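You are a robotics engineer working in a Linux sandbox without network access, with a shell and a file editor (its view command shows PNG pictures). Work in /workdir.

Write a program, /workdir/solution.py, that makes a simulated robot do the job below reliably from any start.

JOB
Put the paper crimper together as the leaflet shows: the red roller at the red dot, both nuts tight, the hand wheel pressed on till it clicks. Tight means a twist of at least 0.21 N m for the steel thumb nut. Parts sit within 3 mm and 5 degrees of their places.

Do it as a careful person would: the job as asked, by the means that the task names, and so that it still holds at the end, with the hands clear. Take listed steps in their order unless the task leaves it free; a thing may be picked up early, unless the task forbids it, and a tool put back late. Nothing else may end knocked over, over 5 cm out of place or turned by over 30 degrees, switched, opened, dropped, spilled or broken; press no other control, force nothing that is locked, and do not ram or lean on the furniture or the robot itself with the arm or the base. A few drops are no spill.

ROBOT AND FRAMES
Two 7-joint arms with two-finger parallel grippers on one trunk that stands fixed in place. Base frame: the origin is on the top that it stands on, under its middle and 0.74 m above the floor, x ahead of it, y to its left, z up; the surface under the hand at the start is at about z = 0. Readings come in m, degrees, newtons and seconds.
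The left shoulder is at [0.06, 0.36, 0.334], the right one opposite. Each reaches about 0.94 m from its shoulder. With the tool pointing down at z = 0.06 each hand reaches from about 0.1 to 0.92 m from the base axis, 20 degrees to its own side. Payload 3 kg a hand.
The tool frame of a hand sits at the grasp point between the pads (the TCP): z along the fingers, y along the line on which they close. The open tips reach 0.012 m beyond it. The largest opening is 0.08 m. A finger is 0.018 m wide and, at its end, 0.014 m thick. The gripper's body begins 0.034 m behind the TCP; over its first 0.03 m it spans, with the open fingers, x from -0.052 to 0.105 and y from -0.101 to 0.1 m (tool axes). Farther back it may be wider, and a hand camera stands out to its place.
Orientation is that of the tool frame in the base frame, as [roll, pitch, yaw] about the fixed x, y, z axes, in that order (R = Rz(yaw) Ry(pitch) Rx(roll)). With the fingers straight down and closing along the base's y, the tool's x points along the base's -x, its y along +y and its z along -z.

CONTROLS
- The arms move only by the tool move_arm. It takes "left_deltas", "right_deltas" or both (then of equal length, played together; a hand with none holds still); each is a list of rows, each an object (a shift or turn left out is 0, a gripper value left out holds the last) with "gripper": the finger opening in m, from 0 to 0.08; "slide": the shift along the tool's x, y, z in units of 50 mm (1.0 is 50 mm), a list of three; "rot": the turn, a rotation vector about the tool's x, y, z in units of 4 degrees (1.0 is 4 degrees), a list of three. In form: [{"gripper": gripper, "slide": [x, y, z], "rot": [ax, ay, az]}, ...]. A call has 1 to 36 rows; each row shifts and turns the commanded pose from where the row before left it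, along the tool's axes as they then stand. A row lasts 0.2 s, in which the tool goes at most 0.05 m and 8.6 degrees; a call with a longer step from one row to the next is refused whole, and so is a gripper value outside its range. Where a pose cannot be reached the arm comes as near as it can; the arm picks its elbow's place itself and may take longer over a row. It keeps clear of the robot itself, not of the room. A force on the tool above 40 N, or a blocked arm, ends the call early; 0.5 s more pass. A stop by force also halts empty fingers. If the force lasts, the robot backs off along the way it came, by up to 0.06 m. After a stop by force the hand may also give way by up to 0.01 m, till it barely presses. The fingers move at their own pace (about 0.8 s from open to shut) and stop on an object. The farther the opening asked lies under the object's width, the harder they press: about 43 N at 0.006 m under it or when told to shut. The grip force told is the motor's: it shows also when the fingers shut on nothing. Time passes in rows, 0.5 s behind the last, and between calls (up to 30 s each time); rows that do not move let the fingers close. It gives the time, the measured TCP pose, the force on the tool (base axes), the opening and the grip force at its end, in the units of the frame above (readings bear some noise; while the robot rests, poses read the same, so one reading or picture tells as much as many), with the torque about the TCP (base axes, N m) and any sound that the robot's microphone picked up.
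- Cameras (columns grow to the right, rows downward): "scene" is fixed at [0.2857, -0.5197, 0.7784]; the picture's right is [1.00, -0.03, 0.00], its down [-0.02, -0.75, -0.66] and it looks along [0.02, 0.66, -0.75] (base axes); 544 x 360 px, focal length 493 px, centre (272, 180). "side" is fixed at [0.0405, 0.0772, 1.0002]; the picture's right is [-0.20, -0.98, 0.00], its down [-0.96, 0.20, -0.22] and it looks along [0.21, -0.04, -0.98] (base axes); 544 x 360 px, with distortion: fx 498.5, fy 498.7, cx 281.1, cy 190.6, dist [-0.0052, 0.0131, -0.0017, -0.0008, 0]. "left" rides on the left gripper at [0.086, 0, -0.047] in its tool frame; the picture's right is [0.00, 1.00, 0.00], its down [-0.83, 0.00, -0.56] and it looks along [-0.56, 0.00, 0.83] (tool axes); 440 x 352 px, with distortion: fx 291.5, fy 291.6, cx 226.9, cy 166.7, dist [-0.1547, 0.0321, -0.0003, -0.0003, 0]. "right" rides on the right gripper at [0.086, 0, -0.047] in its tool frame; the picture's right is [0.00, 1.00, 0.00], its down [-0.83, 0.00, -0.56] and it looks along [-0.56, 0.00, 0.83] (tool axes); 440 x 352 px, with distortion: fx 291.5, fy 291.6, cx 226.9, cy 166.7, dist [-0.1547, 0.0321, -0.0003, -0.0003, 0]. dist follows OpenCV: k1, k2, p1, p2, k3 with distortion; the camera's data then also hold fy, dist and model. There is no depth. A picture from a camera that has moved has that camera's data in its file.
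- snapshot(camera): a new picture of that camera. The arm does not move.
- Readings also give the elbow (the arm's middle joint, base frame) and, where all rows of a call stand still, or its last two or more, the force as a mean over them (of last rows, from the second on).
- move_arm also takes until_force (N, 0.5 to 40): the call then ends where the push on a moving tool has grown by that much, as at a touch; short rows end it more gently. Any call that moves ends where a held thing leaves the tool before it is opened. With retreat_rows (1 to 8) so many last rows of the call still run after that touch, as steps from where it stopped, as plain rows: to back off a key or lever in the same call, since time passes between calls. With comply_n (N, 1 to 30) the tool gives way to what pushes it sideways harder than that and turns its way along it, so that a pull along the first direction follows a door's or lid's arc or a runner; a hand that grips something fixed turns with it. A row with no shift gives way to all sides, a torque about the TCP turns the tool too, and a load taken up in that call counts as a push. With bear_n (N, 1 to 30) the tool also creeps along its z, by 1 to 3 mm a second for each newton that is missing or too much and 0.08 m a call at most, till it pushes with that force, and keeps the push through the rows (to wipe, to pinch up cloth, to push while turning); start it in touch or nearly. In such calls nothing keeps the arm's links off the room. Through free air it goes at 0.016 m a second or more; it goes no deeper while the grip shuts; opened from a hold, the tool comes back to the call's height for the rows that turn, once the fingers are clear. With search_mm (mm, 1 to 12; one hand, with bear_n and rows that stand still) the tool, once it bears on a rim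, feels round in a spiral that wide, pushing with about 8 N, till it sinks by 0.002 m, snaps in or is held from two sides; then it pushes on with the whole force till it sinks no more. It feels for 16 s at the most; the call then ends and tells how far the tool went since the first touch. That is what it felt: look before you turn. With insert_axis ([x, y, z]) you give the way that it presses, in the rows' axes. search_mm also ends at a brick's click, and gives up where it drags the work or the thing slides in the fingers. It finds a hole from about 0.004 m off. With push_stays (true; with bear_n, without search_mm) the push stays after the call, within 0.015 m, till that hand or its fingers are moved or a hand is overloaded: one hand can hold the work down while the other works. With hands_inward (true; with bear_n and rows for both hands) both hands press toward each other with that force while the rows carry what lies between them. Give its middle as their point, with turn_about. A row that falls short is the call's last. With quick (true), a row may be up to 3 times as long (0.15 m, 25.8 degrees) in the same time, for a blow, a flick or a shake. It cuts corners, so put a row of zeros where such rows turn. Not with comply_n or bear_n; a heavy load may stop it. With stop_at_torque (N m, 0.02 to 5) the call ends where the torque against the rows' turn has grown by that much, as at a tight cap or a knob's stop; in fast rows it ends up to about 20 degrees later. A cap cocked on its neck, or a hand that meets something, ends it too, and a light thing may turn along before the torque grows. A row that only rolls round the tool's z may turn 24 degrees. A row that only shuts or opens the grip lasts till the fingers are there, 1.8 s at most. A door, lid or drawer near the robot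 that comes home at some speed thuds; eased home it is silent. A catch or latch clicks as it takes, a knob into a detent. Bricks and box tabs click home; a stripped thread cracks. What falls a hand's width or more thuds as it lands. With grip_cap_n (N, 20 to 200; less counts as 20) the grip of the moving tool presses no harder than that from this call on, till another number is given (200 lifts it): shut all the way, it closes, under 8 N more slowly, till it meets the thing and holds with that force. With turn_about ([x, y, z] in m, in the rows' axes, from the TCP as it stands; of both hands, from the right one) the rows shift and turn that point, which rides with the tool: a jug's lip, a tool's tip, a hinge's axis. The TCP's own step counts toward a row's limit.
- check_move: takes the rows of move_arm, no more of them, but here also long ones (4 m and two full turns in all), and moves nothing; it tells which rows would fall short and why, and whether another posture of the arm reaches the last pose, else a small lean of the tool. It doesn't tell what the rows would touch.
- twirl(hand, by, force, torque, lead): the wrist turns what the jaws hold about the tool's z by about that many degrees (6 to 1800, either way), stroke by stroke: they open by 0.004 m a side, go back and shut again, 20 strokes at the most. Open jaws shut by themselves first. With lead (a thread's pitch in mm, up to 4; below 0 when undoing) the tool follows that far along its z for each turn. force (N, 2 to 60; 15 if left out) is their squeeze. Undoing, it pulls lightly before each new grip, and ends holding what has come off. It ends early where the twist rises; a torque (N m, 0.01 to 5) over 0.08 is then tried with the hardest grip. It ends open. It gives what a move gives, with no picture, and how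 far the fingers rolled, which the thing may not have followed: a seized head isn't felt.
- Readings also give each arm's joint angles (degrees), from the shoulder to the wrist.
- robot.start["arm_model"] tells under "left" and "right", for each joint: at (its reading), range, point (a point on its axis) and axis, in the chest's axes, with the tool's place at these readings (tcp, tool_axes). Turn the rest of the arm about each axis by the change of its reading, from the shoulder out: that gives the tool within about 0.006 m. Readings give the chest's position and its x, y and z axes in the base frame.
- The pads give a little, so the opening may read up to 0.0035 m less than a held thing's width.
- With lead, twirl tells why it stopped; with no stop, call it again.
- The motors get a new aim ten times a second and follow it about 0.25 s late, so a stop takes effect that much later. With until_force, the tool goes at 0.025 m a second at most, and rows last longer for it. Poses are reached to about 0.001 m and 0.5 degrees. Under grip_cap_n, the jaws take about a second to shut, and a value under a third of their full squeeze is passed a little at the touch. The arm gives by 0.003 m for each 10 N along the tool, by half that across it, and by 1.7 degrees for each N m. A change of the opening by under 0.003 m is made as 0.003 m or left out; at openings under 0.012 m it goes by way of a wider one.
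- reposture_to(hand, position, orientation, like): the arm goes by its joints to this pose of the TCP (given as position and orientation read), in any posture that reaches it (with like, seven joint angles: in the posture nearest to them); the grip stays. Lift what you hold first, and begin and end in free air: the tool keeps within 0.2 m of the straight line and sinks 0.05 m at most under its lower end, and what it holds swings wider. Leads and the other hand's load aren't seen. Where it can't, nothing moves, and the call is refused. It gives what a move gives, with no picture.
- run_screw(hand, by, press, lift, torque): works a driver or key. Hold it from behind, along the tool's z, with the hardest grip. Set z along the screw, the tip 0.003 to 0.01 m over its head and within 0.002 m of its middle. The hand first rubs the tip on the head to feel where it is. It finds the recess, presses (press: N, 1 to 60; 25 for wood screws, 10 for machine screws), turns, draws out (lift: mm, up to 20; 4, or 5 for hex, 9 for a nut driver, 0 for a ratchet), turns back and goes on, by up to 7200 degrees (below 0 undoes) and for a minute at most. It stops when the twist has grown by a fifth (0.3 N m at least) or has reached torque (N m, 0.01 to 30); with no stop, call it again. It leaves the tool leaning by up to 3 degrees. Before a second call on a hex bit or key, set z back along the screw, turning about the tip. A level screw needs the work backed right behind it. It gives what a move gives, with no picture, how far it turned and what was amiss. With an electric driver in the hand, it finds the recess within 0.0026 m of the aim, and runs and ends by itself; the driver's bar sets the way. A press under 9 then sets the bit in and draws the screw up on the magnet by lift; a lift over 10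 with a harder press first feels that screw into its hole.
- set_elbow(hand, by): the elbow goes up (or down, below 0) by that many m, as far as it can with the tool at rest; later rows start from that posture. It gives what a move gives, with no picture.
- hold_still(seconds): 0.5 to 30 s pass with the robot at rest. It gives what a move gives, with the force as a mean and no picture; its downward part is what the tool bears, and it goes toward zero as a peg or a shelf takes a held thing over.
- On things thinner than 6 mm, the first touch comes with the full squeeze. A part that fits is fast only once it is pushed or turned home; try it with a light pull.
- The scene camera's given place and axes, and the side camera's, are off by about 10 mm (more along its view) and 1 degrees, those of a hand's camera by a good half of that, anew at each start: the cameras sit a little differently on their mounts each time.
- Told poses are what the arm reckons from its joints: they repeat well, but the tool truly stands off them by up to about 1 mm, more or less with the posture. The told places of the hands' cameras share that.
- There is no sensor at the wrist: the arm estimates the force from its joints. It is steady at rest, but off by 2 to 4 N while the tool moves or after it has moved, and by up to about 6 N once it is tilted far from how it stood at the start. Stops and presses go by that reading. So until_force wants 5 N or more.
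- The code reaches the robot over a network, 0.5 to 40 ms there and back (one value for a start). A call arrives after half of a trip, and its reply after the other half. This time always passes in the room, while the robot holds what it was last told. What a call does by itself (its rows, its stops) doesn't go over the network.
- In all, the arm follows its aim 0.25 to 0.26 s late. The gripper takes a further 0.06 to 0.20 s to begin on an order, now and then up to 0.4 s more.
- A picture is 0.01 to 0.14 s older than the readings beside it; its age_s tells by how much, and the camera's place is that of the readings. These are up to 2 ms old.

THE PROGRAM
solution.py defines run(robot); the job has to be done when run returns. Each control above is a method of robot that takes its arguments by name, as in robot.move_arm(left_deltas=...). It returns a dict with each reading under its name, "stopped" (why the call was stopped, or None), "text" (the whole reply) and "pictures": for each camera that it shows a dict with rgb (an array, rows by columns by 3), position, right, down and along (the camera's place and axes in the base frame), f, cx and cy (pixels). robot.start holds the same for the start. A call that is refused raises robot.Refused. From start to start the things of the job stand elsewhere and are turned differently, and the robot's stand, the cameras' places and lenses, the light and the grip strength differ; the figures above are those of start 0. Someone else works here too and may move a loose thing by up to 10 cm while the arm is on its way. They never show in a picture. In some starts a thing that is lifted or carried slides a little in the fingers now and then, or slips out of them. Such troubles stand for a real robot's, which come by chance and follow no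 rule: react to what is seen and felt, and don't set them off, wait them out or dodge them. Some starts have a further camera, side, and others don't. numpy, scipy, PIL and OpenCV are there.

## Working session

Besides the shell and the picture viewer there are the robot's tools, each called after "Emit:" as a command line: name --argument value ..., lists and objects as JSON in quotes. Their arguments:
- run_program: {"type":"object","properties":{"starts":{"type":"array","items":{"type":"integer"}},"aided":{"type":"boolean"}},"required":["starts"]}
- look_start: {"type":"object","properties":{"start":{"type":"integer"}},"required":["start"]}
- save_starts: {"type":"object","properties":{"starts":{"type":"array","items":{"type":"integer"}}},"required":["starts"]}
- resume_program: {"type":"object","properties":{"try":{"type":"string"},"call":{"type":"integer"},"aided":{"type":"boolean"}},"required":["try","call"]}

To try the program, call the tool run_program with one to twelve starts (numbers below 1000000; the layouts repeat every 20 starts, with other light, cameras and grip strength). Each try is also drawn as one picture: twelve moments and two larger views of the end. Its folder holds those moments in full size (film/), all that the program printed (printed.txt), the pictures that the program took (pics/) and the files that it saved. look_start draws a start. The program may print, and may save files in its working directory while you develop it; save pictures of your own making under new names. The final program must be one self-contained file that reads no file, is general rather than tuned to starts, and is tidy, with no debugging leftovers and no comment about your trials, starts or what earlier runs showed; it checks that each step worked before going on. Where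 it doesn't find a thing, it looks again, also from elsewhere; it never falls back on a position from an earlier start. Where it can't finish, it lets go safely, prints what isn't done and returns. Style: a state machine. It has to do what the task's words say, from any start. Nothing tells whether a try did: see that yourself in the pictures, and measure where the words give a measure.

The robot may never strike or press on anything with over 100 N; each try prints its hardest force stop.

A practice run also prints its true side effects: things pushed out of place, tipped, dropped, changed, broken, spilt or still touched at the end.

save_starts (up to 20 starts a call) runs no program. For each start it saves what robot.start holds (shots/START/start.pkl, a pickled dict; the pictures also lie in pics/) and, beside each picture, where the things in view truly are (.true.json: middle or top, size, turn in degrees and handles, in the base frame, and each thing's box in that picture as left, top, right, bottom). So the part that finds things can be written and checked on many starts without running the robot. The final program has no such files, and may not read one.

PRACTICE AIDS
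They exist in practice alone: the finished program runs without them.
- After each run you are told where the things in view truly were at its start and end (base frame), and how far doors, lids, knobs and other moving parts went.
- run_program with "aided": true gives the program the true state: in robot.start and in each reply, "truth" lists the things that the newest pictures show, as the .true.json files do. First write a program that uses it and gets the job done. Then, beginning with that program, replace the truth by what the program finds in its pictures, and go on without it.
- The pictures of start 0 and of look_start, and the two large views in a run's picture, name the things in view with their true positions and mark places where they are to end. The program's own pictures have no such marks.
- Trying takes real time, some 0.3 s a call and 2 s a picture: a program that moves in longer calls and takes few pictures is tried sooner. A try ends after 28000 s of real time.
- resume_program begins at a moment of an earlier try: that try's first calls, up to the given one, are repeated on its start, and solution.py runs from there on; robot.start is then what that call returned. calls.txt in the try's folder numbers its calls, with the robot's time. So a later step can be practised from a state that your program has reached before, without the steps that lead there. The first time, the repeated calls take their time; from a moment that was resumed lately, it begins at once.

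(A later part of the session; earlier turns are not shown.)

View /workdir/runs/044_start32/film.png

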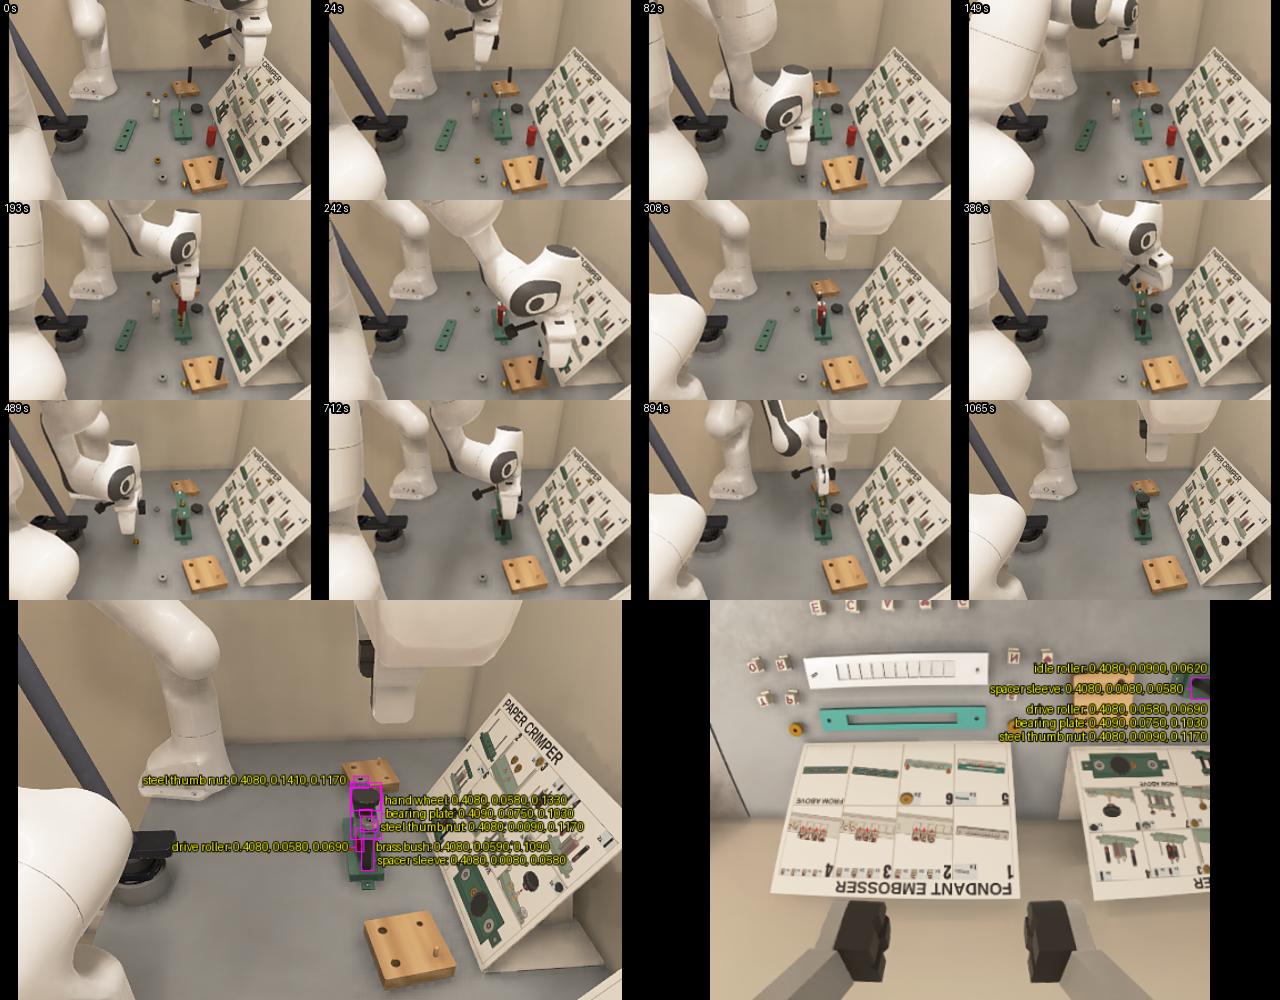

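```bash
cd /workdir; cat src/00_head.py; sed -n 1,95p src/15_shapes.py; cat src/20_fit.py src/40_kin.py; awk 'length>120{print FILENAME": "FNR": "length}' src/*.py
```

```text
"""Assembles the paper crimper that the leaflet shows."""

import itertools
import math
from dataclasses import dataclass, field, replace
from functools import cache, cached_property, reduce

import cv2
import numpy as np
from scipy import ndimage
from scipy.spatial import cKDTree
from scipy.spatial.distance import cdist
from scipy.spatial.transform import Rotation

MM = 0.001
X, Y, Z = np.eye(3)
DOWN = np.diag([-1.0, 1.0, -1.0])


def unit(v):
    return v / np.maximum(np.linalg.norm(v, axis=-1, keepdims=True), 1e-12)


def turn(rotvec):
    """The rotation matrix of a rotation vector in radians."""
    return cv2.Rodrigues(np.asarray(rotvec, float))[0]


def about(axis, degrees):
    return turn(np.asarray(axis) * math.radians(degrees))


def rotvec_of(R):
    cosine = (R.trace() - 1) / 2
    if cosine < -0.9:
        return Rotation.from_matrix(R).as_rotvec()
    skew = np.array([R[2, 1] - R[1, 2], R[0, 2] - R[2, 0], R[1, 0] - R[0, 1]]) / 2
    sine = math.hypot(*skew)
    return skew * (math.atan2(sine, cosine) / max(sine, 1e-12))


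def heading(degrees):
    return np.array([math.cos(math.radians(degrees)), math.sin(math.radians(degrees)), 0.0])


def bearing(v):
    return math.degrees(math.atan2(v[1], v[0]))


def wrap(degrees):
    return (degrees + 180.0) % 360.0 - 180.0


def roll_pitch_yaw(R):
    yaw = bearing(R[:, 0])
    rest = about(Z, -yaw) @ R
    return [bearing((rest[1, 1], -rest[1, 2])), bearing((rest[0, 0], -rest[2, 0])), yaw]


def angle_between(a, b):
    return math.degrees(math.acos(np.clip(unit(a) @ unit(b), -1.0, 1.0)))


def swing(a, b):
    """The shortest rotation that takes direction a to direction b."""
    return about(unit(np.cross(a, b)), angle_between(a, b))


def flat(v):
    """The distance in the table's plane."""
    return math.hypot(v[0], v[1])


def tool_axes(yaw, pitch=0.0):
    """Fingers down, the camera looking toward yaw; pitch raises its gaze."""
    return about(Z, yaw) @ about(Y, -pitch) @ DOWN


@dataclass
class Pose:
    p: np.ndarray
    R: np.ndarray

    def __matmul__(self, other):
        return Pose(self.p + self.R @ other.p, self.R @ other.R)

    def inverse(self):
        return Pose(-self.R.T @ self.p, self.R.T)

    def place(self, points):
        return self.p + np.asarray(points) @ self.R.T

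    def local(self, points):
        return (np.asarray(points) - self.p) @ self.R

    def shifted(self, by):
        return Pose(self.p + by, self.R)

    def toward(self, other, share):
        spin = rotvec_of(self.R.T @ other.R)
        return Pose(self.p + share * (other.p - self.p), self.R @ turn(share * spin))

    def apart(self, other):
        """The distance and the angle in degrees to another pose."""
        spin = rotvec_of(self.R.T @ other.R)
        return np.linalg.norm(other.p - self.p), math.degrees(np.linalg.norm(spin))

    @property
    def axis(self):
        return self.R[:, 2]


# ---------------------------------------------------------------- the parts

def circle(x, y, z, radius, step=1.6 * MM):
    """Points on a level circle and their tangents."""
    angles = np.linspace(0, 2 * np.pi, max(16, round(2 * np.pi * radius / step)), endpoint=False)
    cos, sin, zero = np.cos(angles), np.sin(angles), np.zeros_like(angles)
    return np.stack([x + radius * cos, y + radius * sin, z + zero], 1), np.stack([-sin, cos, zero], 1)


def segment(a, b, step=4 * MM):
    """Points along a straight edge and their tangents."""
    a, b = np.array(a, float), np.array(b, float)
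    count = max(2, round(np.linalg.norm(b - a) / step))
    shares = (np.arange(count)[:, None] + 0.5) / count
    return a + shares * (b - a), np.tile(unit(b - a), (count, 1))


def rim(half_x, half_y, z, corner):
    """The four straight sides of a level rectangle with rounded corners."""
    return ([segment((corner - half_x, y, z), (half_x - corner, y, z)) for y in (-half_y, half_y)]
            + [segment((x, corner - half_y, z), (x, half_y - corner, z)) for x in (-half_x, half_x)])


@dataclass(eq=False)
class Shape:
    """A rigid thing as upright cylinders (x, y, bottom, top, radius), boxes and visible edges.

    It can rest at some tilts, and its true edges stand off those of the model by its roughness.
    Holes (x, y, radius) go through its boxes.
    """

    name: str
    cue: str
    rounds: np.ndarray
    boxes: np.ndarray
    lines: list
    tilts: tuple = (0,)
    is_round: bool = False
    roughness: float = 0.0
    holes: tuple = ()

    @cached_property
    def edges(self):
        return tuple(np.vstack(column) for column in zip(*self.lines))

    @cached_property
    def skin(self):
        """Points all over the surface, closer together than a finger is thick."""
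        points = []
        for x, y, bottom, top, radius in self.rounds:
            heights = np.linspace(bottom, top, math.ceil((top - bottom) / (4 * MM)) + 1)
            points += [circle(x, y, z, radius, 4 * MM)[0] for z in heights]
            points += [circle(x, y, z, r, 5 * MM)[0] for z in (bottom, top)
                       for r in np.arange(radius - 5 * MM, 0, -5 * MM)]
        for low, high in self.boxes:
            step = 10 * MM if (high - low).max() > 0.3 else 5 * MM
            ticks = [np.linspace(a, b, math.ceil((b - a) / step) + 1) for a, b in zip(low, high)]
            grid = np.stack(np.meshgrid(*ticks), -1).reshape(-1, 3)
            points.append(grid[((grid == low) | (grid == high)).any(1)])
        return np.vstack(points)

    @cached_property
    def size(self):
        return np.linalg.norm(self.skin, axis=1).max()

    @cached_property
    def half(self):
        return self.skin[:, 2].max()

    @property
    def is_small(self):
        return self.is_round and bool(self.half < 0.03)

    @cached_property
    def radius(self):
        return self.rounds[:, 4].max()

    @cached_property
    def body(self):
        """The outer corners of the cylinders and boxes, each part by itself."""
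        return ([np.vstack([circle(x, y, z, radius, 1.0)[0] for z in (bottom, top)])
                 for x, y, bottom, top, radius in self.rounds] + [box_corners(box) for box in self.boxes])

    def outline(self, eye):
        """The edges as seen from eye, with the contour lines of the cylinders."""
        lines = [self.edges]
        for x, y, bottom, top, radius in self.rounds:
            away = math.hypot(eye[0] - x, eye[1] - y)
            if away > 1.5 * radius:
                for side in (1, -1):
                    angle = math.atan2(eye[1] - y, eye[0] - x) + side * math.acos(radius / away)
                    foot = (x + radius * math.cos(angle), y + radius * math.sin(angle))
                    lines.append(segment((*foot, bottom), (*foot, top), 2 * MM))


# ---------------------------------------------------------------- fitting shapes to pictures

def freedom(shifts=(), spins=()):
    """The ways in which a fit may move a thing, as columns scaled to the doubt in each.

    Shifts are vectors in m, spins are vectors in degrees.
    """
    return np.array([np.r_[shift, 0, 0, 0] for shift in shifts]
                    + [np.r_[0, 0, 0, np.radians(spin)] for spin in spins]).reshape(-1, 6).T


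def on_floor(thing, doubt=5 * MM):
    """A thing at rest can slide, and turn about the vertical."""
    return freedom([X * doubt, Y * doubt], [Z * 10])


def any_way(thing):
    """A thing that leans on another can also rise and tip."""
    return np.hstack([on_floor(thing), freedom([Z * 2 * MM], [X * 6, Y * 6])])


def behind(points, eye, others, thing):
    """Which of the thing's points the other things hide from an eye."""
    hidden = np.zeros(len(points), bool)
    others = [other for other in others if other is not thing]
    offsets = np.array([other.pose.p for other in others]).reshape(-1, 3) - eye
    sight = thing.pose.p - eye
    gaps = np.linalg.norm(offsets - np.clip(offsets @ sight / (sight @ sight), 0, 1)[:, None] * sight, axis=1)
    for other, gap in zip(others, gaps):
        if gap < other.shape.size + thing.shape.size:
            hidden |= other.shape.hides(other.pose.local(points), other.pose.local(eye), -0.5 * MM)
    return hidden


def visible_edges(thing, view, others):
    """The thing's edges in a picture: points, pixels, normals, and pixels per metre along x, y, z."""
    own_eye = thing.pose.local(view.eye.p)
    points, tangents = thing.shape.outline(own_eye)
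    keep = ~thing.shape.hides(points, own_eye, -0.25 * MM)
    points, tangents = thing.pose.place(points[keep]), tangents[keep] @ thing.pose.R.T
    uv, slopes = view.slopes(points)
    keep = (sample(view.open, uv) > 0.9) & ~behind(points, view.eye.p, others, thing)
    along = unit(np.einsum("ni,nij->nj", tangents[keep], slopes[keep]))
    return points[keep], uv[keep], along[:, ::-1] * [1, -1], slopes[keep]


def alignment(view, uv, normals):
    """From -1 to 1: whether the picture has an edge across these normals at these pixels."""
    grain, across, down = sample(view.grain, uv), normals[..., 0], normals[..., 1]
    return grain[..., 0] * (across ** 2 - down ** 2) + 2 * grain[..., 1] * across * down


def nearest_edges(view, uv, normals, reach):
    """How many pixels along each normal the picture's edge lies, and how far to trust it."""
    steps = np.arange(-math.ceil(3 * reach) - 2, math.ceil(3 * reach) + 3) / 2
    profile = sample(view.image, uv[:, None] + steps[:, None] * normals[:, None])
    rise = np.sqrt(((profile[:, 2:] - profile[:, :-2]) ** 2).mean(2))
    before, here, after = rise[:, :-2], rise[:, 1:-1], rise[:, 2:]
    appeal = (here >= before) * (here > after) * np.sqrt(here) * np.exp(-0.5 * (steps[2:-2] / reach) ** 2)
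    best = np.arange(len(uv)), appeal.argmax(1)
    bend = np.maximum(2 * here[best] - before[best] - after[best], 1e-6)
    offsets = steps[2:-2][best[1]] + np.clip((after[best] - before[best]) / bend, -1, 1) / 4
    trust = np.maximum(alignment(view, uv + offsets[:, None] * normals, normals), 0) * (appeal[best] > 0)
    return offsets, trust


def shifted_edges(view, uv, normals, reach):
    """As nearest_edges, but all edges are shifted together, which holds over many pixels."""
    shifts = np.mgrid[-reach:reach + 1, -reach:reach + 1].reshape(2, -1).T
    match = alignment(view, uv + shifts[:, None], normals)
    best = (match.mean(1) - 0.03 * (shifts ** 2).sum(1) / reach ** 2).argmax()
    return normals @ shifts[best], np.maximum(match[best], 0)


def blur(thing, view):
    """The thing's roughness in pixels."""
    return min(3.0, thing.shape.roughness * view.focal[0] / np.linalg.norm(view.eye.p - thing.pose.p))


def fit(things, ways, views, others=(), reaches=(3, 2, 1.5, 1, 1), mount=None):
    """Moves the things, each in its ways, till their edges match the pictures; with them a mount."""
    ends = np.cumsum([0] + [way.shape[1] for way in ways] + [6 if mount else 0])
    moved = np.zeros(ends[-1])
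    if mount:
        moved[-6:] = mount.error / MOUNT_DOUBT
    for reach in reaches:
        normal, pull = np.eye(len(moved)), -moved.copy()
        for (i, thing), view in itertools.product(enumerate(things), views):
            points, uv, normals, slopes = visible_edges(thing, view, others)
            if len(points) < 6:
                continue
            span = max(reach, blur(thing, view))
            offsets, trust = (shifted_edges if span > 3 else nearest_edges)(view, uv, normals, span)
            rate = np.einsum("nij,nj->ni", slopes, normals)
            J = np.zeros((len(points), len(moved)))
            J[:, ends[i]:ends[i + 1]] = np.hstack([rate, np.cross(points - thing.pose.p, rate)]) @ ways[i]
            if view.mount is mount:
                eye = view.eye
                J[:, -6:] = -np.hstack([rate @ eye.R, np.cross(points - eye.p, rate) @ eye.R]) * MOUNT_DOUBT
            weight = trust / (1 + (offsets / (0.7 * span)) ** 2)
            normal += J.T @ (J * weight[:, None])
            pull += J.T @ (weight * offsets)
        step = np.linalg.solve(normal, pull)
        moved += step
        for i, thing in enumerate(things):
            change = ways[i] @ step[ends[i]:ends[i + 1]]
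            thing.pose = Pose(thing.pose.p + change[:3], turn(change[3:]) @ thing.pose.R)
        if mount:
            mount.correct(moved[-6:] * MOUNT_DOUBT)


def agreement(thing, views, others=()):
    """From 0 to 1: the share of the thing's visible edges that the pictures bear out."""
    total, count = 0.0, 10
    for view in views:
        _, uv, normals, _ = visible_edges(thing, view, others)
        if len(uv):
            span = max(1.0, blur(thing, view))
            offsets, trust = nearest_edges(view, uv, normals, span)
            total += (trust * np.exp(-0.5 * (offsets / (0.8 * span)) ** 2)).sum()
            count += len(uv)
    return total / count


def best_shift(thing, shifts, views, others=()):
    """The shift among those given at which the edges match best, and how well they do."""
    total, count = np.zeros(len(shifts)), 10
    for view in views:
        _, uv, normals, slopes = visible_edges(thing, view, others)
        if len(uv):
            total += alignment(view, uv + np.tensordot(shifts, slopes, (1, 1)), normals).sum(1)
            count += len(uv)
    return shifts[total.argmax()], total.max() / count


def lattice(*spans):
    """All sums of steps along some directions; each span is (direction, reach, step)."""
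    lines = [np.arange(-round(reach / step), round(reach / step) + 1)[:, None] * step * direction
             for direction, reach, step in spans]
    return np.array([sum(parts) for parts in itertools.product(*lines)])


# ---------------------------------------------------------------- the arms

# Balls that cover an arm, as (along the link, along its joint's axis, 0, radius):
# three behind the tool, seven back from the wrist, three at the elbow, eight from the shoulder.
LINKS = MM * np.array([(-160, 0, 0, 50), (-200, 0, 0, 50), (-250, 0, 0, 50),
                       (0, 0, 0, 55), (0, -75, 0, 58), (-60, -85, 0, 42), (-120, -75, 0, 45), (-180, -35, 0, 55),
                       (-250, 0, 0, 62), (-320, 0, 0, 62), (0, -55, 0, 62), (0, 0, 0, 62), (0, 55, 0, 62),
                       (100, 0, 0, 64), (170, 0, 0, 64), (240, 0, 0, 64), (0, -65, 0, 68), (0, 65, 0, 68),
                       (-100, 0, 0, 75), (-200, 0, 0, 70), (-300, 0, 0, 85)])


class Chain:
    """The joints of one arm: where its links are, and which angles reach a pose."""

    def __init__(self, model, chest):
        self.rest = np.array(model["at"], float)
        self.low, self.high = np.array(model["range"], float).T
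        self.middle = (self.low + self.high) / 2
        self.points = chest.place(model["point"])
        self.axes = unit(np.array(model["axis"], float) @ chest.R.T)
        self.tool = Pose(chest.place(model["tcp"]),
                         Rotation.from_matrix(chest.R @ np.array(model["tool_axes"]).T).as_matrix())
        self.lines = np.dstack([np.c_[self.points, np.ones(7)], np.c_[self.axes, np.zeros(7)]])
        self.twists = np.zeros((7, 4, 4))
        self.twists[:, :3] = np.dstack([np.cross(np.eye(3), self.axes[:, None]), np.cross(self.points, self.axes)])

    def forward(self, q):
        """The tool's pose, with a point on each joint's axis and that axis."""
        angles = np.radians(q - self.rest)[:, None, None]
        turns = np.eye(4) + np.sin(angles) * self.twists + (1 - np.cos(angles)) * (self.twists @ self.twists)
        frames = np.array(list(itertools.accumulate(turns, np.matmul)))[:, :3]
        lines = frames @ self.lines
        return Pose(frames[-1, :, 3], frames[-1, :, :3]) @ self.tool, lines[..., 0], lines[..., 1]

    def reach(self, q, goal, free=slice(None)):
        """The least change of the free joints that brings the tool to goal, or None."""
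        q = np.array(q, float)
        for _ in range(12):
            tool, points, axes = self.forward(q)
            error = np.concatenate([goal.p - tool.p, rotvec_of(goal.R @ tool.R.T)])
            if np.abs(error).max() < 3e-4:
                return q
            (a, b, c), (x, y, z) = axes.T, (tool.p - points).T
            J = np.array([b * z - c * y, c * x - a * z, a * y - b * x, a, b, c])[:, free]
            step = np.degrees(J.T @ np.linalg.solve(J @ J.T + 1e-4 * np.eye(6), error))
            q[free] += step * min(1.0, 25.0 / np.abs(step).max())
        return None

    def room_to_limits(self, q):
        return min((q - self.low).min(), (self.high - q).min())

    def follow(self, q, poses, margin):
        """The postures that go through some poses from q on, if all keep that margin to the joints' limits."""
        way = []
        for pose in poses:
            q = self.reach(q, pose)
            if q is None or self.room_to_limits(q) < margin:
                return None
            way.append(q)
        return way

    def posture(self, goal, swivel):
        """The elbow-up posture for goal with the third joint at swivel, or None."""
        shoulder = self.points[0]
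        azimuth = bearing(goal.p - 0.2 * goal.axis - shoulder) * np.sign(self.axes[0, 2])
        q = np.array([azimuth - swivel, 0.0, swivel, 130.0, 0.0, 50.0, 0.0])
        tool, _, axes = self.forward(q)
        q[6] = math.degrees(rotvec_of(swing(goal.axis, tool.axis) @ goal.R @ tool.R.T) @ axes[6])
        q = self.reach(q, goal, [0, 1, 3, 4, 5, 6])
        if q is not None:
            q[6] = self.middle[6] + wrap(q[6] - self.middle[6])
        return q

    def balls(self, q):
        """The tool's pose, and balls (x, y, z, radius) that cover the arm."""
        tool, points, axes = self.forward(q)
        shoulder, elbow, wrist = points[[0, 3, 5]]
        upper, along = axes[2] * np.sign(axes[2] @ (elbow - shoulder)), axes[4] * np.sign(axes[4] @ (wrist - elbow))
        balls = LINKS.copy()
        balls[:, :3] = (np.repeat([tool.p, wrist, elbow, shoulder], (3, 7, 3, 8), 0)
                        + LINKS[:, :1] * np.repeat([tool.axis, along, along, upper, Z], (3, 7, 3, 5, 3), 0)
                        + LINKS[:, 1:2] * np.repeat([axes[5], axes[3], axes[1]], (10, 3, 8), 0))
        return tool, balls
src/25_find.py: 89: 121
src/45_arm.py: 30: 121
src/45_arm.py: 74: 121
src/55_plan.py: 6: 122
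src/55_plan.py: 69: 121
src/55_plan.py: 176: 121
src/60_travel.py: 47: 124
src/70_bench.py: 52: 122
src/75_errands.py: 103: 126
src/75_errands.py: 142: 124
src/80_job.py: 64: 121
```

Emit:
run_program --starts '[22,24,30,34,36,39,48,53,58,66,75,77]' --aided true

```text
start 22: the program ran to its end; ended at 1469 s after 674 calls; force stops 0; side effects: none; picture: runs/045_start22/film.png
truly, at the start (base frame, m): brass bush middle [0.294, 0.239, 0.008], turned -37.0 degrees; brass bush middle [0.311, 0.343, 0.008], turned -34.0 degrees; spacer sleeve middle [0.463, 0.335, 0.066], turned -73.0 degrees; idle roller middle [0.481, 0.276, 0.061], turned -73.0 degrees; brass bush middle [0.558, -0.193, 0.008], turned 5.0 degrees; brass bush middle [0.41, 0.109, 0.026], turned -33.0 degrees; spacer sleeve middle [0.476, -0.163, 0.066], turned -102.0 degrees; drive roller middle [0.489, -0.103, 0.068], turned -102.0 degrees; bearing plate middle [0.169, -0.02, 0.005], turned -156.0 degrees; steel thumb nut middle [0.472, 0.154, 0.009], turned -165.0 degrees; steel thumb nut middle [0.303, -0.048, 0.009], turned 103.0 degrees; hand wheel middle [0.494, 0.029, 0.014], turned 113.0 degrees; paper crimper leaflet middle [0.642, 0.076, 0.133], turned -90.0 degrees; parts block middle [0.443, 0.296, 0.022], turned -73.0 degrees; parts block middle [0.452, -0.127, 0.022], turned -102.0 degrees; heart tile middle [0.378, -0.283, 0.013], turned -86.0 degrees
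truly, at the end (base frame, m): brass bush middle [0.408, 0.059, 0.109], turned 4.0 degrees; brass bush middle [0.408, 0.09, 0.019], turned -171.0 degrees; spacer sleeve middle [0.408, 0.141, 0.058], turned 136.0 degrees; idle roller middle [0.408, 0.09, 0.062], turned 7.0 degrees; brass bush middle [0.408, 0.09, 0.109], turned 37.0 degrees; brass bush middle [0.408, 0.059, 0.019], turned 88.0 degrees; spacer sleeve middle [0.408, 0.008, 0.058], turned -53.0 degrees; drive roller middle [0.407, 0.059, 0.069], turned -132.0 degrees; bearing plate middle [0.408, 0.074, 0.103], turned 90.0 degrees; steel thumb nut middle [0.408, 0.141, 0.117], turned 75.0 degrees; steel thumb nut middle [0.408, 0.009, 0.117], turned 80.0 degrees; hand wheel middle [0.407, 0.059, 0.133], turned -37.0 degrees
lower bush: in place
lower bush: in place
carry: the right hand did not arrive (stopped in row 4 (right hand): the held thing left the tool; the commanded pose is now the measured one)
red roller: in place
insert: the idle roller does not go in
idle roller: in place
sleeve: in place
grasp: the right hand does not get up (stopped in row 7 (right hand): the held thing left the tool; the commanded pose is now the measured one)
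sleeve: in place
plate: in place
upper bush: in place
insert: the right hand did not arrive (stopped in row 3 (right hand): the held thing left the tool; the commanded pose is now the measured one)
thumb nut: in place
thumb nut: in place
hand wheel: in place
The crimper is put together.

start 24: the program ran to its end; ended at 997 s after 402 calls; force stops 0; side effects: none; picture: runs/045_start24/film.png
truly, at the start (base frame, m): brass bush middle [0.23, -0.013, 0.008], turned 151.0 degrees; brass bush middle [0.253, 0.044, 0.008], turned -15.0 degrees; spacer sleeve middle [0.497, 0.333, 0.066], turned -108.0 degrees; idle roller middle [0.363, 0.209, 0.055], turned 4.0 degrees; brass bush middle [0.34, 0.095, 0.008], turned 7.0 degrees; brass bush middle [0.39, 0.14, 0.026], turned 163.0 degrees; spacer sleeve middle [0.426, -0.165, 0.066], turned -74.0 degrees; drive roller middle [0.399, -0.025, 0.066], turned 76.0 degrees; bearing plate middle [0.255, 0.231, 0.005], turned 118.0 degrees; steel thumb nut middle [0.329, 0.367, 0.009], turned -8.0 degrees; steel thumb nut middle [0.318, 0.007, 0.009], turned -175.0 degrees; hand wheel middle [0.487, 0.048, 0.014], turned 132.0 degrees; paper crimper leaflet middle [0.649, 0.086, 0.133], turned -91.0 degrees; parts block middle [0.388, -0.144, 0.022], turned -74.0 degrees; brass thumb nut middle [0.508, -0.33, 0.009], turned 90.0 degrees; parts block middle [0.458, 0.314, 0.022], turned -108.0 degrees
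truly, at the end (base frame, m): brass bush middle [0.408, 0.09, 0.019], turned 33.0 degrees; brass bush middle [0.408, 0.06, 0.109], turned 28.0 degrees; spacer sleeve middle [0.408, 0.141, 0.058], turned -88.0 degrees; idle roller middle [0.408, 0.09, 0.062], turned 75.0 degrees; brass bush middle [0.408, 0.059, 0.019], turned 48.0 degrees; brass bush middle [0.408, 0.09, 0.109], turned 72.0 degrees; spacer sleeve middle [0.408, 0.009, 0.058], turned -24.0 degrees; drive roller middle [0.408, 0.059, 0.069], turned 56.0 degrees; bearing plate middle [0.408, 0.075, 0.103], turned 90.0 degrees; steel thumb nut middle [0.408, 0.141, 0.117], turned -33.0 degrees; steel thumb nut middle [0.408, 0.009, 0.117], turned 160.0 degrees; hand wheel middle [0.408, 0.059, 0.133], turned -48.0 degrees
lower bush: in place
lower bush: in place
red roller: in place
idle roller: in place
sleeve: in place
sleeve: in place
plate: in place
upper bush: in place
upper bush: in place
thumb nut: in place
thumb nut: in place
hand wheel: in place
The crimper is put together.

start 30: the program ran to its end; ended at 1393 s after 623 calls; force stops 0; side effects: none; picture: runs/045_start30/film.png
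truly, at the start (base frame, m): brass bush middle [0.317, -0.052, 0.008], turned -26.0 degrees; brass bush middle [0.304, 0.081, 0.008], turned 54.0 degrees; spacer sleeve middle [0.436, 0.327, 0.066], turned -87.0 degrees; idle roller middle [0.402, 0.13, 0.055], turned -94.0 degrees; brass bush middle [0.485, -0.215, 0.008], turned -176.0 degrees; brass bush middle [0.227, -0.125, 0.008], turned -26.0 degrees; spacer sleeve middle [0.45, -0.134, 0.066], turned -75.0 degrees; drive roller middle [0.453, 0.007, 0.062], turned 157.0 degrees; bearing plate middle [0.244, 0.256, 0.005], turned 123.0 degrees; steel thumb nut middle [0.194, 0.053, 0.009], turned -84.0 degrees; steel thumb nut middle [0.147, -0.002, 0.009], turned -179.0 degrees; hand wheel middle [0.447, 0.07, 0.014], turned 92.0 degrees; paper crimper leaflet middle [0.601, 0.087, 0.133], turned -90.0 degrees; parts block middle [0.407, 0.294, 0.022], turned -87.0 degrees; brass thumb nut middle [0.458, -0.33, 0.009], turned 90.0 degrees; parts block middle [0.412, -0.112, 0.022], turned -75.0 degrees
truly, at the end (base frame, m): spacer sleeve middle [0.358, 0.141, 0.058], turned -56.0 degrees; idle roller middle [0.357, 0.091, 0.062], turned -24.0 degrees; brass bush middle [0.358, 0.06, 0.109], turned 173.0 degrees; brass bush middle [0.358, 0.091, 0.109], turned 114.0 degrees; spacer sleeve middle [0.359, 0.009, 0.058], turned -25.0 degrees; drive roller middle [0.358, 0.06, 0.069], turned 157.0 degrees; bearing plate middle [0.358, 0.075, 0.103], turned 90.0 degrees; steel thumb nut middle [0.358, 0.009, 0.117], turned -152.0 degrees; steel thumb nut middle [0.147, -0.002, 0.009], turned -179.0 degrees; hand wheel middle [0.481, -0.23, 0.014], turned 2.0 degrees
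lower bush: in place
lower bush: in place
red roller: in place
idle roller: in place
sleeve: in place
sleeve: in place
plate: in place
upper bush: in place
upper bush: in place
thumb nut: in place
inspect: no nut shows where one was expected
inspect: no nut shows where one was expected
choose: there is no way to bring the thumb nut to its place
choose: there is no way to bring the thumb nut to its place
choose: there is no way to bring the thumb nut to its place
choose: no nut is found
choose: there is no way to bring the thumb nut to its place
choose: there is no way to bring the thumb nut to its place
choose: there is no way to bring the thumb nut to its place
Not done: thumb nut, hand wheel.

start 34: the program ran to its end; ended at 970 s after 400 calls; force stops 0; side effects: none; picture: runs/045_start34/film.png
truly, at the start (base frame, m): brass bush middle [0.349, 0.028, 0.008], turned -68.0 degrees; brass bush middle [0.377, 0.371, 0.008], turned -18.0 degrees; spacer sleeve middle [0.479, 0.316, 0.066], turned -90.0 degrees; idle roller middle [0.509, 0.147, 0.055], turned 12.0 degrees; brass bush middle [0.425, 0.052, 0.026], turned 97.0 degrees; brass bush middle [0.263, -0.054, 0.008], turned -56.0 degrees; spacer sleeve middle [0.485, -0.129, 0.066], turned -60.0 degrees; drive roller middle [0.494, 0.008, 0.062], turned 102.0 degrees; bearing plate middle [0.234, 0.1, 0.005], turned -141.0 degrees; steel thumb nut middle [0.282, 0.304, 0.009], turned 78.0 degrees; steel thumb nut middle [0.225, -0.07, 0.009], turned -57.0 degrees; hand wheel middle [0.494, 0.067, 0.014], turned 90.0 degrees; parts block middle [0.448, 0.285, 0.022], turned -90.0 degrees; paper crimper leaflet middle [0.642, 0.087, 0.133], turned -90.0 degrees; brass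 thumb nut middle [0.508, -0.33, 0.009], turned 90.0 degrees; parts block middle [0.443, -0.118, 0.022], turned -60.0 degrees
truly, at the end (base frame, m): brass bush middle [0.408, 0.09, 0.019], turned 172.0 degrees; brass bush middle [0.408, 0.059, 0.109], turned 24.0 degrees; spacer sleeve middle [0.409, 0.141, 0.058], turned 139.0 degrees; idle roller middle [0.408, 0.09, 0.062], turned 82.0 degrees; brass bush middle [0.408, 0.059, 0.019], turned 116.0 degrees; brass bush middle [0.408, 0.09, 0.109], turned -7.0 degrees; spacer sleeve middle [0.408, 0.009, 0.058], turned -10.0 degrees; drive roller middle [0.408, 0.059, 0.069], turned 102.0 degrees; bearing plate middle [0.408, 0.075, 0.103], turned -90.0 degrees; steel thumb nut middle [0.408, 0.009, 0.117], turned 33.0 degrees; steel thumb nut middle [0.408, 0.141, 0.117], turned -81.0 degrees; hand wheel middle [0.408, 0.059, 0.133], turned -90.0 degrees
lower bush: in place
lower bush: in place
red roller: in place
idle roller: in place
sleeve: in place
sleeve: in place
plate: in place
upper bush: in place
upper bush: in place
thumb nut: in place
thumb nut: in place
hand wheel: in place
The crimper is put together.

start 36: the program ran to its end; ended at 1050 s after 420 calls; force stops 0; side effects: none; picture: runs/045_start36/film.png
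truly, at the start (base frame, m): brass bush middle [0.321, 0.415, 0.008], turned -6.0 degrees; brass bush middle [0.248, 0.114, 0.008], turned 39.0 degrees; spacer sleeve middle [0.429, 0.366, 0.066], turned -90.0 degrees; idle roller middle [0.262, 0.313, 0.055], turned -39.0 degrees; brass bush middle [0.235, -0.078, 0.026], turned -126.0 degrees; brass bush middle [0.296, 0.009, 0.008], turned 1.0 degrees; spacer sleeve middle [0.37, -0.151, 0.066], turned -111.0 degrees; drive roller middle [0.451, 0.021, 0.062], turned 172.0 degrees; bearing plate middle [0.181, 0.163, 0.005], turned 120.0 degrees; steel thumb nut middle [0.415, 0.237, 0.009], turned 49.0 degrees; steel thumb nut middle [0.232, -0.089, 0.009], turned 145.0 degrees; hand wheel middle [0.441, 0.171, 0.014], turned -82.0 degrees; paper crimper leaflet middle [0.589, 0.134, 0.133], turned -89.0 degrees; parts block middle [0.398, 0.335, 0.022], turned -90.0 degrees; parts block middle [0.352, -0.111, 0.022], turned -111.0 degrees
truly, at the end (base frame, m): brass bush middle [0.358, 0.141, 0.109], turned -7.0 degrees; brass bush middle [0.358, 0.11, 0.109], turned 84.0 degrees; spacer sleeve middle [0.359, 0.191, 0.058], turned 79.0 degrees; idle roller middle [0.358, 0.141, 0.062], turned -119.0 degrees; brass bush middle [0.358, 0.11, 0.019], turned -56.0 degrees; brass bush middle [0.358, 0.141, 0.019], turned -108.0 degrees; spacer sleeve middle [0.358, 0.059, 0.058], turned -59.0 degrees; drive roller middle [0.357, 0.11, 0.069], turned 172.0 degrees; bearing plate middle [0.358, 0.125, 0.103], turned 90.0 degrees; steel thumb nut middle [0.358, 0.059, 0.117], turned 22.0 degrees; steel thumb nut middle [0.358, 0.191, 0.117], turned 119.0 degrees; hand wheel middle [0.357, 0.11, 0.133],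 turned 67.0 degrees
lower bush: in place
lower bush: in place
red roller: in place
idle roller: in place
sleeve: in place
sleeve: in place
plate: in place
upper bush: in place
upper bush: in place
thumb nut: in place
thumb nut: in place
hand wheel: in place
The crimper is put together.

start 39: the program ran to its end; ended at 1193 s after 511 calls; force stops 0; side effects: none; picture: runs/045_start39/film.png
truly, at the start (base frame, m): brass bush middle [0.343, 0.305, 0.008], turned 116.0 degrees; brass bush middle [0.49, 0.234, 0.008], turned -4.0 degrees; spacer sleeve middle [0.486, 0.368, 0.066], turned -92.0 degrees; idle roller middle [0.458, 0.155, 0.055], turned 126.0 degrees; brass bush middle [0.356, 0.079, 0.008], turned 156.0 degrees; brass bush middle [0.31, 0.21, 0.008], turned -175.0 degrees; spacer sleeve middle [0.473, -0.107, 0.066], turned -94.0 degrees; drive roller middle [0.317, -0.023, 0.015], turned -94.0 degrees; bearing plate middle [0.247, 0.086, 0.005], turned -95.0 degrees; steel thumb nut middle [0.293, 0.256, 0.009], turned -106.0 degrees; steel thumb nut middle [0.26, -0.083, 0.009], turned 52.0 degrees; hand wheel middle [0.486, 0.031, 0.014], turned 77.0 degrees; paper crimper leaflet middle [0.639, 0.09, 0.133], turned -88.0 degrees; parts block middle [0.444, -0.074, 0.022], turned -94.0 degrees; parts block middle [0.454, 0.338, 0.022], turned -92.0 degrees; heart tile middle [0.378, -0.233, 0.013], turned -86.0 degrees
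truly, at the end (base frame, m): brass bush middle [0.408, 0.11, 0.019], turned 176.0 degrees; brass bush middle [0.408, 0.11, 0.109], turned 35.0 degrees; spacer sleeve middle [0.408, 0.191, 0.058], turned 73.0 degrees; idle roller middle [0.407, 0.14, 0.062], turned -164.0 degrees; brass bush middle [0.407, 0.141, 0.109], turned 80.0 degrees; brass bush middle [0.408, 0.14, 0.019], turned 109.0 degrees; spacer sleeve middle [0.408, 0.059, 0.058], turned -57.0 degrees; drive roller middle [0.408, 0.11, 0.069], turned 1.0 degrees; bearing plate middle [0.408, 0.125, 0.103], turned -90.0 degrees; steel thumb nut middle [0.408, 0.191, 0.117], turned -141.0 degrees; steel thumb nut middle [0.408, 0.059, 0.117], turned 26.0 degrees; hand wheel middle [0.408, 0.11, 0.133], turned 66.0 degrees
carry: the right hand did not arrive (stopped in row 4 (right hand): the held thing left the tool; the commanded pose is now the measured one)
lower bush: in place
approach: the bush is no longer where it was
lower bush: in place
red roller: in place
idle roller: in place
sleeve: in place
sleeve: in place
plate: in place
upper bush: in place
upper bush: in place
thumb nut: in place
thumb nut: in place
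hand wheel: in place
The crimper is put together.

start 48: the program ran to its end; ended at 1360 s after 606 calls; force stops 0; side effects: none; picture: runs/045_start48/film.png
truly, at the start (base frame, m): brass bush middle [0.244, 0.315, 0.008], turned -178.0 degrees; brass bush middle [0.464, 0.102, 0.008], turned 26.0 degrees; spacer sleeve middle [0.461, 0.447, 0.066], turned -86.0 degrees; idle roller middle [0.377, 0.322, 0.055], turned -77.0 degrees; brass bush middle [0.299, -0.063, 0.008], turned -12.0 degrees; brass bush middle [0.327, -0.009, 0.008], turned 12.0 degrees; spacer sleeve middle [0.468, -0.103, 0.066], turned -96.0 degrees; drive roller middle [0.473, 0.032, 0.062], turned 44.0 degrees; bearing plate middle [0.226, 0.12, 0.005], turned -122.0 degrees; steel thumb nut middle [0.317, 0.428, 0.009], turned -171.0 degrees; steel thumb nut middle [0.317, -0.083, 0.009], turned 19.0 degrees; hand wheel middle [0.488, 0.187, 0.014], turned -79.0 degrees; parts block middle [0.432, 0.414, 0.022], turned -86.0 degrees; paper crimper leaflet middle [0.645, 0.179, 0.133], turned -92.0 degrees; parts block middle [0.44, -0.068, 0.022], turned -96.0 degrees
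truly, at the end (base frame, m): brass bush middle [0.408, 0.191, 0.109], turned -128.0 degrees; brass bush middle [0.408, 0.16, 0.019], turned 37.0 degrees; spacer sleeve middle [0.408, 0.242, 0.058], turned -56.0 degrees; idle roller middle [0.407, 0.191, 0.062], turned -7.0 degrees; brass bush middle [0.408, 0.16, 0.109], turned -102.0 degrees; brass bush middle [0.407, 0.191, 0.019], turned -105.0 degrees; spacer sleeve middle [0.408, 0.109, 0.058], turned -46.0 degrees; drive roller middle [0.408, 0.16, 0.069], turned 43.0 degrees; bearing plate middle [0.408, 0.176, 0.103], turned -90.0 degrees; steel thumb nut middle [0.408, 0.241, 0.117], turned -13.0 degrees; steel thumb nut middle [0.408, 0.109, 0.117], turned -11.0 degrees; hand wheel middle [0.408, 0.16, 0.133], turned 101.0 degrees
lower bush: in place
lower bush: in place
red roller: in place
idle roller: in place
sleeve: in place
sleeve: in place
plate: in place
upper bush: in place
upper bush: in place
thumb nut: in place
carry: the right hand did not arrive (stopped in row 4 (right hand): the held thing left the tool; the commanded pose is now the measured one)
carry: the left arm was stopped on its way (stopped (left hand): the held thing left the tool; the commanded pose is now the measured one)
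thumb nut: in place
hand wheel: in place
The crimper is put together.

start 53: the program ran to its end; ended at 913 s after 370 calls; force stops 0; side effects: none; picture: runs/045_start53/film.png
truly, at the start (base frame, m): brass bush middle [0.261, 0.245, 0.026], turned -126.0 degrees; brass bush middle [0.36, 0.375, 0.008], turned 134.0 degrees; spacer sleeve middle [0.461, 0.367, 0.066], turned -100.0 degrees; idle roller middle [0.391, 0.315, 0.061], turned -154.0 degrees; brass bush middle [0.224, 0.112, 0.008], turned -31.0 degrees; brass bush middle [0.337, -0.16, 0.008], turned -21.0 degrees; spacer sleeve middle [0.501, -0.13, 0.066], turned -89.0 degrees; drive roller middle [0.512, 0.026, 0.062], turned 166.0 degrees; bearing plate middle [0.28, 0.038, 0.005], turned 130.0 degrees; steel thumb nut middle [0.265, 0.251, 0.009], turned -150.0 degrees; steel thumb nut middle [0.314, -0.104, 0.009], turned 113.0 degrees; hand wheel middle [0.491, 0.122, 0.014], turned 124.0 degrees; paper crimper leaflet middle [0.648, 0.133, 0.133], turned -91.0 degrees; parts block middle [0.469, -0.1, 0.022], turned -89.0 degrees; parts block middle [0.425, 0.341, 0.022], turned -100.0 degrees; brass thumb nut middle [0.508, -0.28, 0.009], turned 90.0 degrees
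truly, at the end (base frame, m): brass bush middle [0.408, 0.109, 0.019], turned -86.0 degrees; brass bush middle [0.408, 0.11, 0.109], turned 0.0 degrees; spacer sleeve middle [0.409, 0.191, 0.058], turned 90.0 degrees; idle roller middle [0.408, 0.14, 0.062], turned -83.0 degrees; brass bush middle [0.408, 0.14, 0.019], turned 78.0 degrees; brass bush middle [0.408, 0.14, 0.109], turned 31.0 degrees; spacer sleeve middle [0.409, 0.059, 0.058], turned -39.0 degrees; drive roller middle [0.408, 0.109, 0.069], turned 166.0 degrees; bearing plate middle [0.408, 0.125, 0.103], turned 90.0 degrees; steel thumb nut middle [0.408, 0.191, 0.117], turned 166.0 degrees; steel thumb nut middle [0.408, 0.059, 0.117], turned 87.0 degrees; hand wheel middle [0.408, 0.109, 0.133], turned -46.0 degrees
lower bush: in place
lower bush: in place
red roller: in place
idle roller: in place
sleeve: in place
sleeve: in place
plate: in place
upper bush: in place
upper bush: in place
thumb nut: in place
thumb nut: in place
hand wheel: in place
The crimper is put together.

start 58: the program ran to its end; ended at 1016 s after 424 calls; force stops 0; side effects: none; picture: runs/045_start58/film.png
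truly, at the start (base frame, m): brass bush middle [0.289, 0.275, 0.008], turned -116.0 degrees; brass bush middle [0.497, 0.214, 0.008], turned 10.0 degrees; spacer sleeve middle [0.483, 0.342, 0.066], turned -87.0 degrees; idle roller middle [0.414, 0.206, 0.055], turned 110.0 degrees; brass bush middle [0.365, 0.02, 0.008], turned -20.0 degrees; brass bush middle [0.382, -0.036, 0.008], turned 86.0 degrees; spacer sleeve middle [0.471, -0.19, 0.066], turned -99.0 degrees; drive roller middle [0.44, -0.014, 0.062], turned -60.0 degrees; bearing plate middle [0.281, 0.125, 0.005], turned -76.0 degrees; steel thumb nut middle [0.344, 0.249, 0.009], turned -143.0 degrees; steel thumb nut middle [0.337, -0.056, 0.009], turned 22.0 degrees; hand wheel middle [0.48, 0.077, 0.014], turned -93.0 degrees; paper crimper leaflet middle [0.643, 0.111, 0.133], turned -88.0 degrees; parts block middle [0.445, -0.155, 0.022], turned -99.0 degrees; parts block middle [0.454, 0.31, 0.022], turned -87.0 degrees; heart tile middle [0.378, -0.283, 0.013], turned -86.0 degrees
truly, at the end (base frame, m): brass bush middle [0.408, 0.09, 0.019], turned 101.0 degrees; brass bush middle [0.408, 0.059, 0.109], turned 51.0 degrees; spacer sleeve middle [0.408, 0.141, 0.058], turned -78.0 degrees; idle roller middle [0.408, 0.09, 0.062], turned -176.0 degrees; brass bush middle [0.408, 0.059, 0.019], turned -159.0 degrees; brass bush middle [0.409, 0.09, 0.109], turned -114.0 degrees; spacer sleeve middle [0.408, 0.009, 0.058], turned -49.0 degrees; drive roller middle [0.408, 0.059, 0.069], turned -60.0 degrees; bearing plate middle [0.408, 0.075, 0.103], turned -90.0 degrees; steel thumb nut middle [0.408, 0.141, 0.117], turned 129.0 degrees; steel thumb nut middle [0.408, 0.009, 0.117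], turned -12.0 degrees; hand wheel middle [0.408, 0.059, 0.133], turned 84.0 degrees
lower bush: in place
lower bush: in place
red roller: in place
idle roller: in place
sleeve: in place
sleeve: in place
plate: in place
upper bush: in place
upper bush: in place
thumb nut: in place
thumb nut: in place
hand wheel: in place
The crimper is put together.

start 66: the program ran to its end; ended at 1413 s after 635 calls; force stops 0; side effects: none; picture: runs/045_start66/film.png
truly, at the start (base frame, m): brass bush middle [0.339, 0.073, 0.026], turned -96.0 degrees; brass bush middle [0.325, 0.216, 0.008], turned 31.0 degrees; spacer sleeve middle [0.42, 0.324, 0.066], turned -87.0 degrees; idle roller middle [0.493, 0.354, 0.055], turned -18.0 degrees; brass bush middle [0.202, -0.097, 0.008], turned -28.0 degrees; brass bush middle [0.328, 0.013, 0.026], turned -115.0 degrees; spacer sleeve middle [0.335, -0.202, 0.066], turned -89.0 degrees; drive roller middle [0.397, 0.003, 0.062], turned -90.0 degrees; bearing plate middle [0.17, 0.092, 0.005], turned 33.0 degrees; steel thumb nut middle [0.197, 0.24, 0.009], turned -135.0 degrees; steel thumb nut middle [0.314, -0.061, 0.009], turned -125.0 degrees; hand wheel middle [0.421, 0.17, 0.014], turned -165.0 degrees; paper crimper leaflet middle [0.582, 0.067, 0.133], turned -88.0 degrees; parts block middle [0.391, 0.291, 0.022], turned -87.0 degrees; brass thumb nut middle [0.458, -0.33, 0.009], turned 90.0 degrees; parts block middle [0.304, -0.171, 0.022], turned -89.0 degrees
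truly, at the end (base frame, m): brass bush middle [0.358, 0.06, 0.109], turned 68.0 degrees; brass bush middle [0.358, 0.091, 0.109], turned -8.0 degrees; spacer sleeve middle [0.358, 0.009, 0.058], turned 144.0 degrees; idle roller middle [0.358, 0.091, 0.062], turned -138.0 degrees; brass bush middle [0.358, 0.06, 0.019], turned 141.0 degrees; brass bush middle [0.358, 0.091, 0.019], turned 44.0 degrees; spacer sleeve middle [0.358, 0.141, 0.058], turned -59.0 degrees; drive roller middle [0.359, 0.06, 0.069], turned -90.0 degrees; bearing plate middle [0.358, 0.075, 0.103], turned -91.0 degrees; steel thumb nut middle [0.358, 0.141, 0.117], turned 168.0 degrees; steel thumb nut middle [0.358, 0.009, 0.117], turned 178.0 degrees; hand wheel middle [0.359, 0.06, 0.133], turned -155.0 degrees
approach: the bush is no longer where it was
lower bush: in place
lower bush: in place
red roller: in place
idle roller: in place
sleeve: in place
sleeve: in place
plate: in place
upper bush: in place
upper bush: in place
thumb nut: in place
thumb nut: in place
hand wheel: in place
The crimper is put together.

start 75: the program ran to its end; ended at 1458 s after 703 calls; force stops 0; side effects: none; picture: runs/045_start75/film.png
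truly, at the start (base frame, m): brass bush middle [0.183, 0.08, 0.008], turned -61.0 degrees; brass bush middle [0.494, 0.243, 0.008], turned 102.0 degrees; spacer sleeve middle [0.377, 0.362, 0.066], turned -77.0 degrees; idle roller middle [0.391, 0.302, 0.061], turned -77.0 degrees; brass bush middle [0.335, -0.071, 0.008], turned -28.0 degrees; brass bush middle [0.276, 0.008, 0.018], turned 41.0 degrees; spacer sleeve middle [0.468, -0.085, 0.066], turned -87.0 degrees; drive roller middle [0.569, -0.033, 0.015], turned -87.0 degrees; bearing plate middle [0.226, 0.013, 0.005], turned -18.0 degrees; steel thumb nut middle [0.204, 0.225, 0.009], turned 3.0 degrees; steel thumb nut middle [0.48, 0.064, 0.009], turned -16.0 degrees; hand wheel middle [0.478, 0.158, 0.014], turned -75.0 degrees; parts block middle [0.354, 0.325, 0.022], turned -77.0 degrees; parts block middle [0.436, -0.056, 0.022], turned -87.0 degrees; paper crimper leaflet middle [0.638, 0.248, 0.133], turned -93.0 degrees; heart tile middle [0.378, -0.233, 0.013], turned -86.0 degrees
truly, at the end (base frame, m): brass bush middle [0.409, 0.141, 0.109], turned -69.0 degrees; brass bush middle [0.408, 0.141, 0.019], turned -18.0 degrees; spacer sleeve middle [0.408, 0.191, 0.058], turned -66.0 degrees; idle roller middle [0.409, 0.141, 0.062], turned -7.0 degrees; brass bush middle [0.408, 0.11, 0.109], turned 21.0 degrees; brass bush middle [0.408, 0.11, 0.019], turned 112.0 degrees; spacer sleeve middle [0.408, 0.059, 0.058], turned -37.0 degrees; drive roller middle [0.409, 0.11, 0.069], turned 1.0 degrees; bearing plate middle [0.408, 0.125, 0.103], turned -90.0 degrees; steel thumb nut middle [0.408, 0.191, 0.117], turned -29.0 degrees; steel thumb nut middle [0.408, 0.059, 0.117], turned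 -11.0 degrees; hand wheel middle [0.409, 0.11, 0.133], turned 99.0 degrees
lower bush: in place
approach: the bush is no longer where it was
lower bush: in place
red roller: in place
grasp: the right hand does not get up (stopped in row 7 (right hand): the held thing left the tool; the commanded pose is now the measured one)
idle roller: in place
sleeve: in place
sleeve: in place
plate: in place
upper bush: in place
upper bush: in place
thumb nut: in place
thumb nut: in place
hand wheel: in place
The crimper is put together.

start 77: the program ran to its end; ended at 1281 s after 607 calls; force stops 0; side effects: none; picture: runs/045_start77/film.png
truly, at the start (base frame, m): brass bush middle [0.239, 0.182, 0.008], turned -110.0 degrees; brass bush middle [0.335, 0.092, 0.01], turned 94.0 degrees; spacer sleeve middle [0.483, 0.322, 0.066], turned -95.0 degrees; idle roller middle [0.461, 0.121, 0.055], turned 90.0 degrees; brass bush middle [0.462, 0.166, 0.008], turned -42.0 degrees; spacer sleeve middle [0.469, -0.163, 0.066], turned -83.0 degrees; drive roller middle [0.431, -0.237, 0.062], turned 158.0 degrees; bearing plate middle [0.185, 0.109, 0.005], turned -13.0 degrees; steel thumb nut middle [0.327, 0.231, 0.009], turned -130.0 degrees; steel thumb nut middle [0.338, -0.049, 0.009], turned 163.0 degrees; hand wheel middle [0.491, 0.012, 0.014], turned -166.0 degrees; paper crimper leaflet middle [0.637, 0.06, 0.133], turned -91.0 degrees; parts block middle [0.45, 0.294, 0.022], turned -95.0 degrees; parts block middle [0.434, -0.136, 0.022], turned -83.0 degrees; brass thumb nut middle [0.508, -0.33, 0.009], turned 90.0 degrees; heart tile middle [0.378, -0.283, 0.013], turned -86.0 degrees
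truly, at the end (base frame, m): brass bush middle [0.408, 0.059, 0.019], turned -150.0 degrees; brass bush middle [0.408, 0.06, 0.109], turned 30.0 degrees; spacer sleeve middle [0.408, 0.141, 0.058], turned 115.0 degrees; idle roller middle [0.408, 0.091, 0.062], turned 160.0 degrees; brass bush middle [0.408, 0.091, 0.109], turned 144.0 degrees; brass bush middle [0.408, 0.091, 0.019], turned 138.0 degrees; spacer sleeve middle [0.408, 0.009, 0.058], turned -32.0 degrees; drive roller middle [0.408, 0.06, 0.069], turned 159.0 degrees; bearing plate middle [0.408, 0.075, 0.103], turned -90.0 degrees; steel thumb nut middle [0.408, 0.141, 0.117], turned -157.0 degrees; steel thumb nut middle [0.408, 0.009, 0.117], turned 128.0 degrees; hand wheel middle [0.408, 0.06, 0.133], turned 55.0 degrees
lower bush: in place
lower bush: in place
red roller: in place
idle roller: in place
sleeve: in place
sleeve: in place
plate: in place
upper bush: in place
upper bush: in place
thumb nut: in place
thumb nut: in place
hand wheel: in place
The crimper is put together.
```

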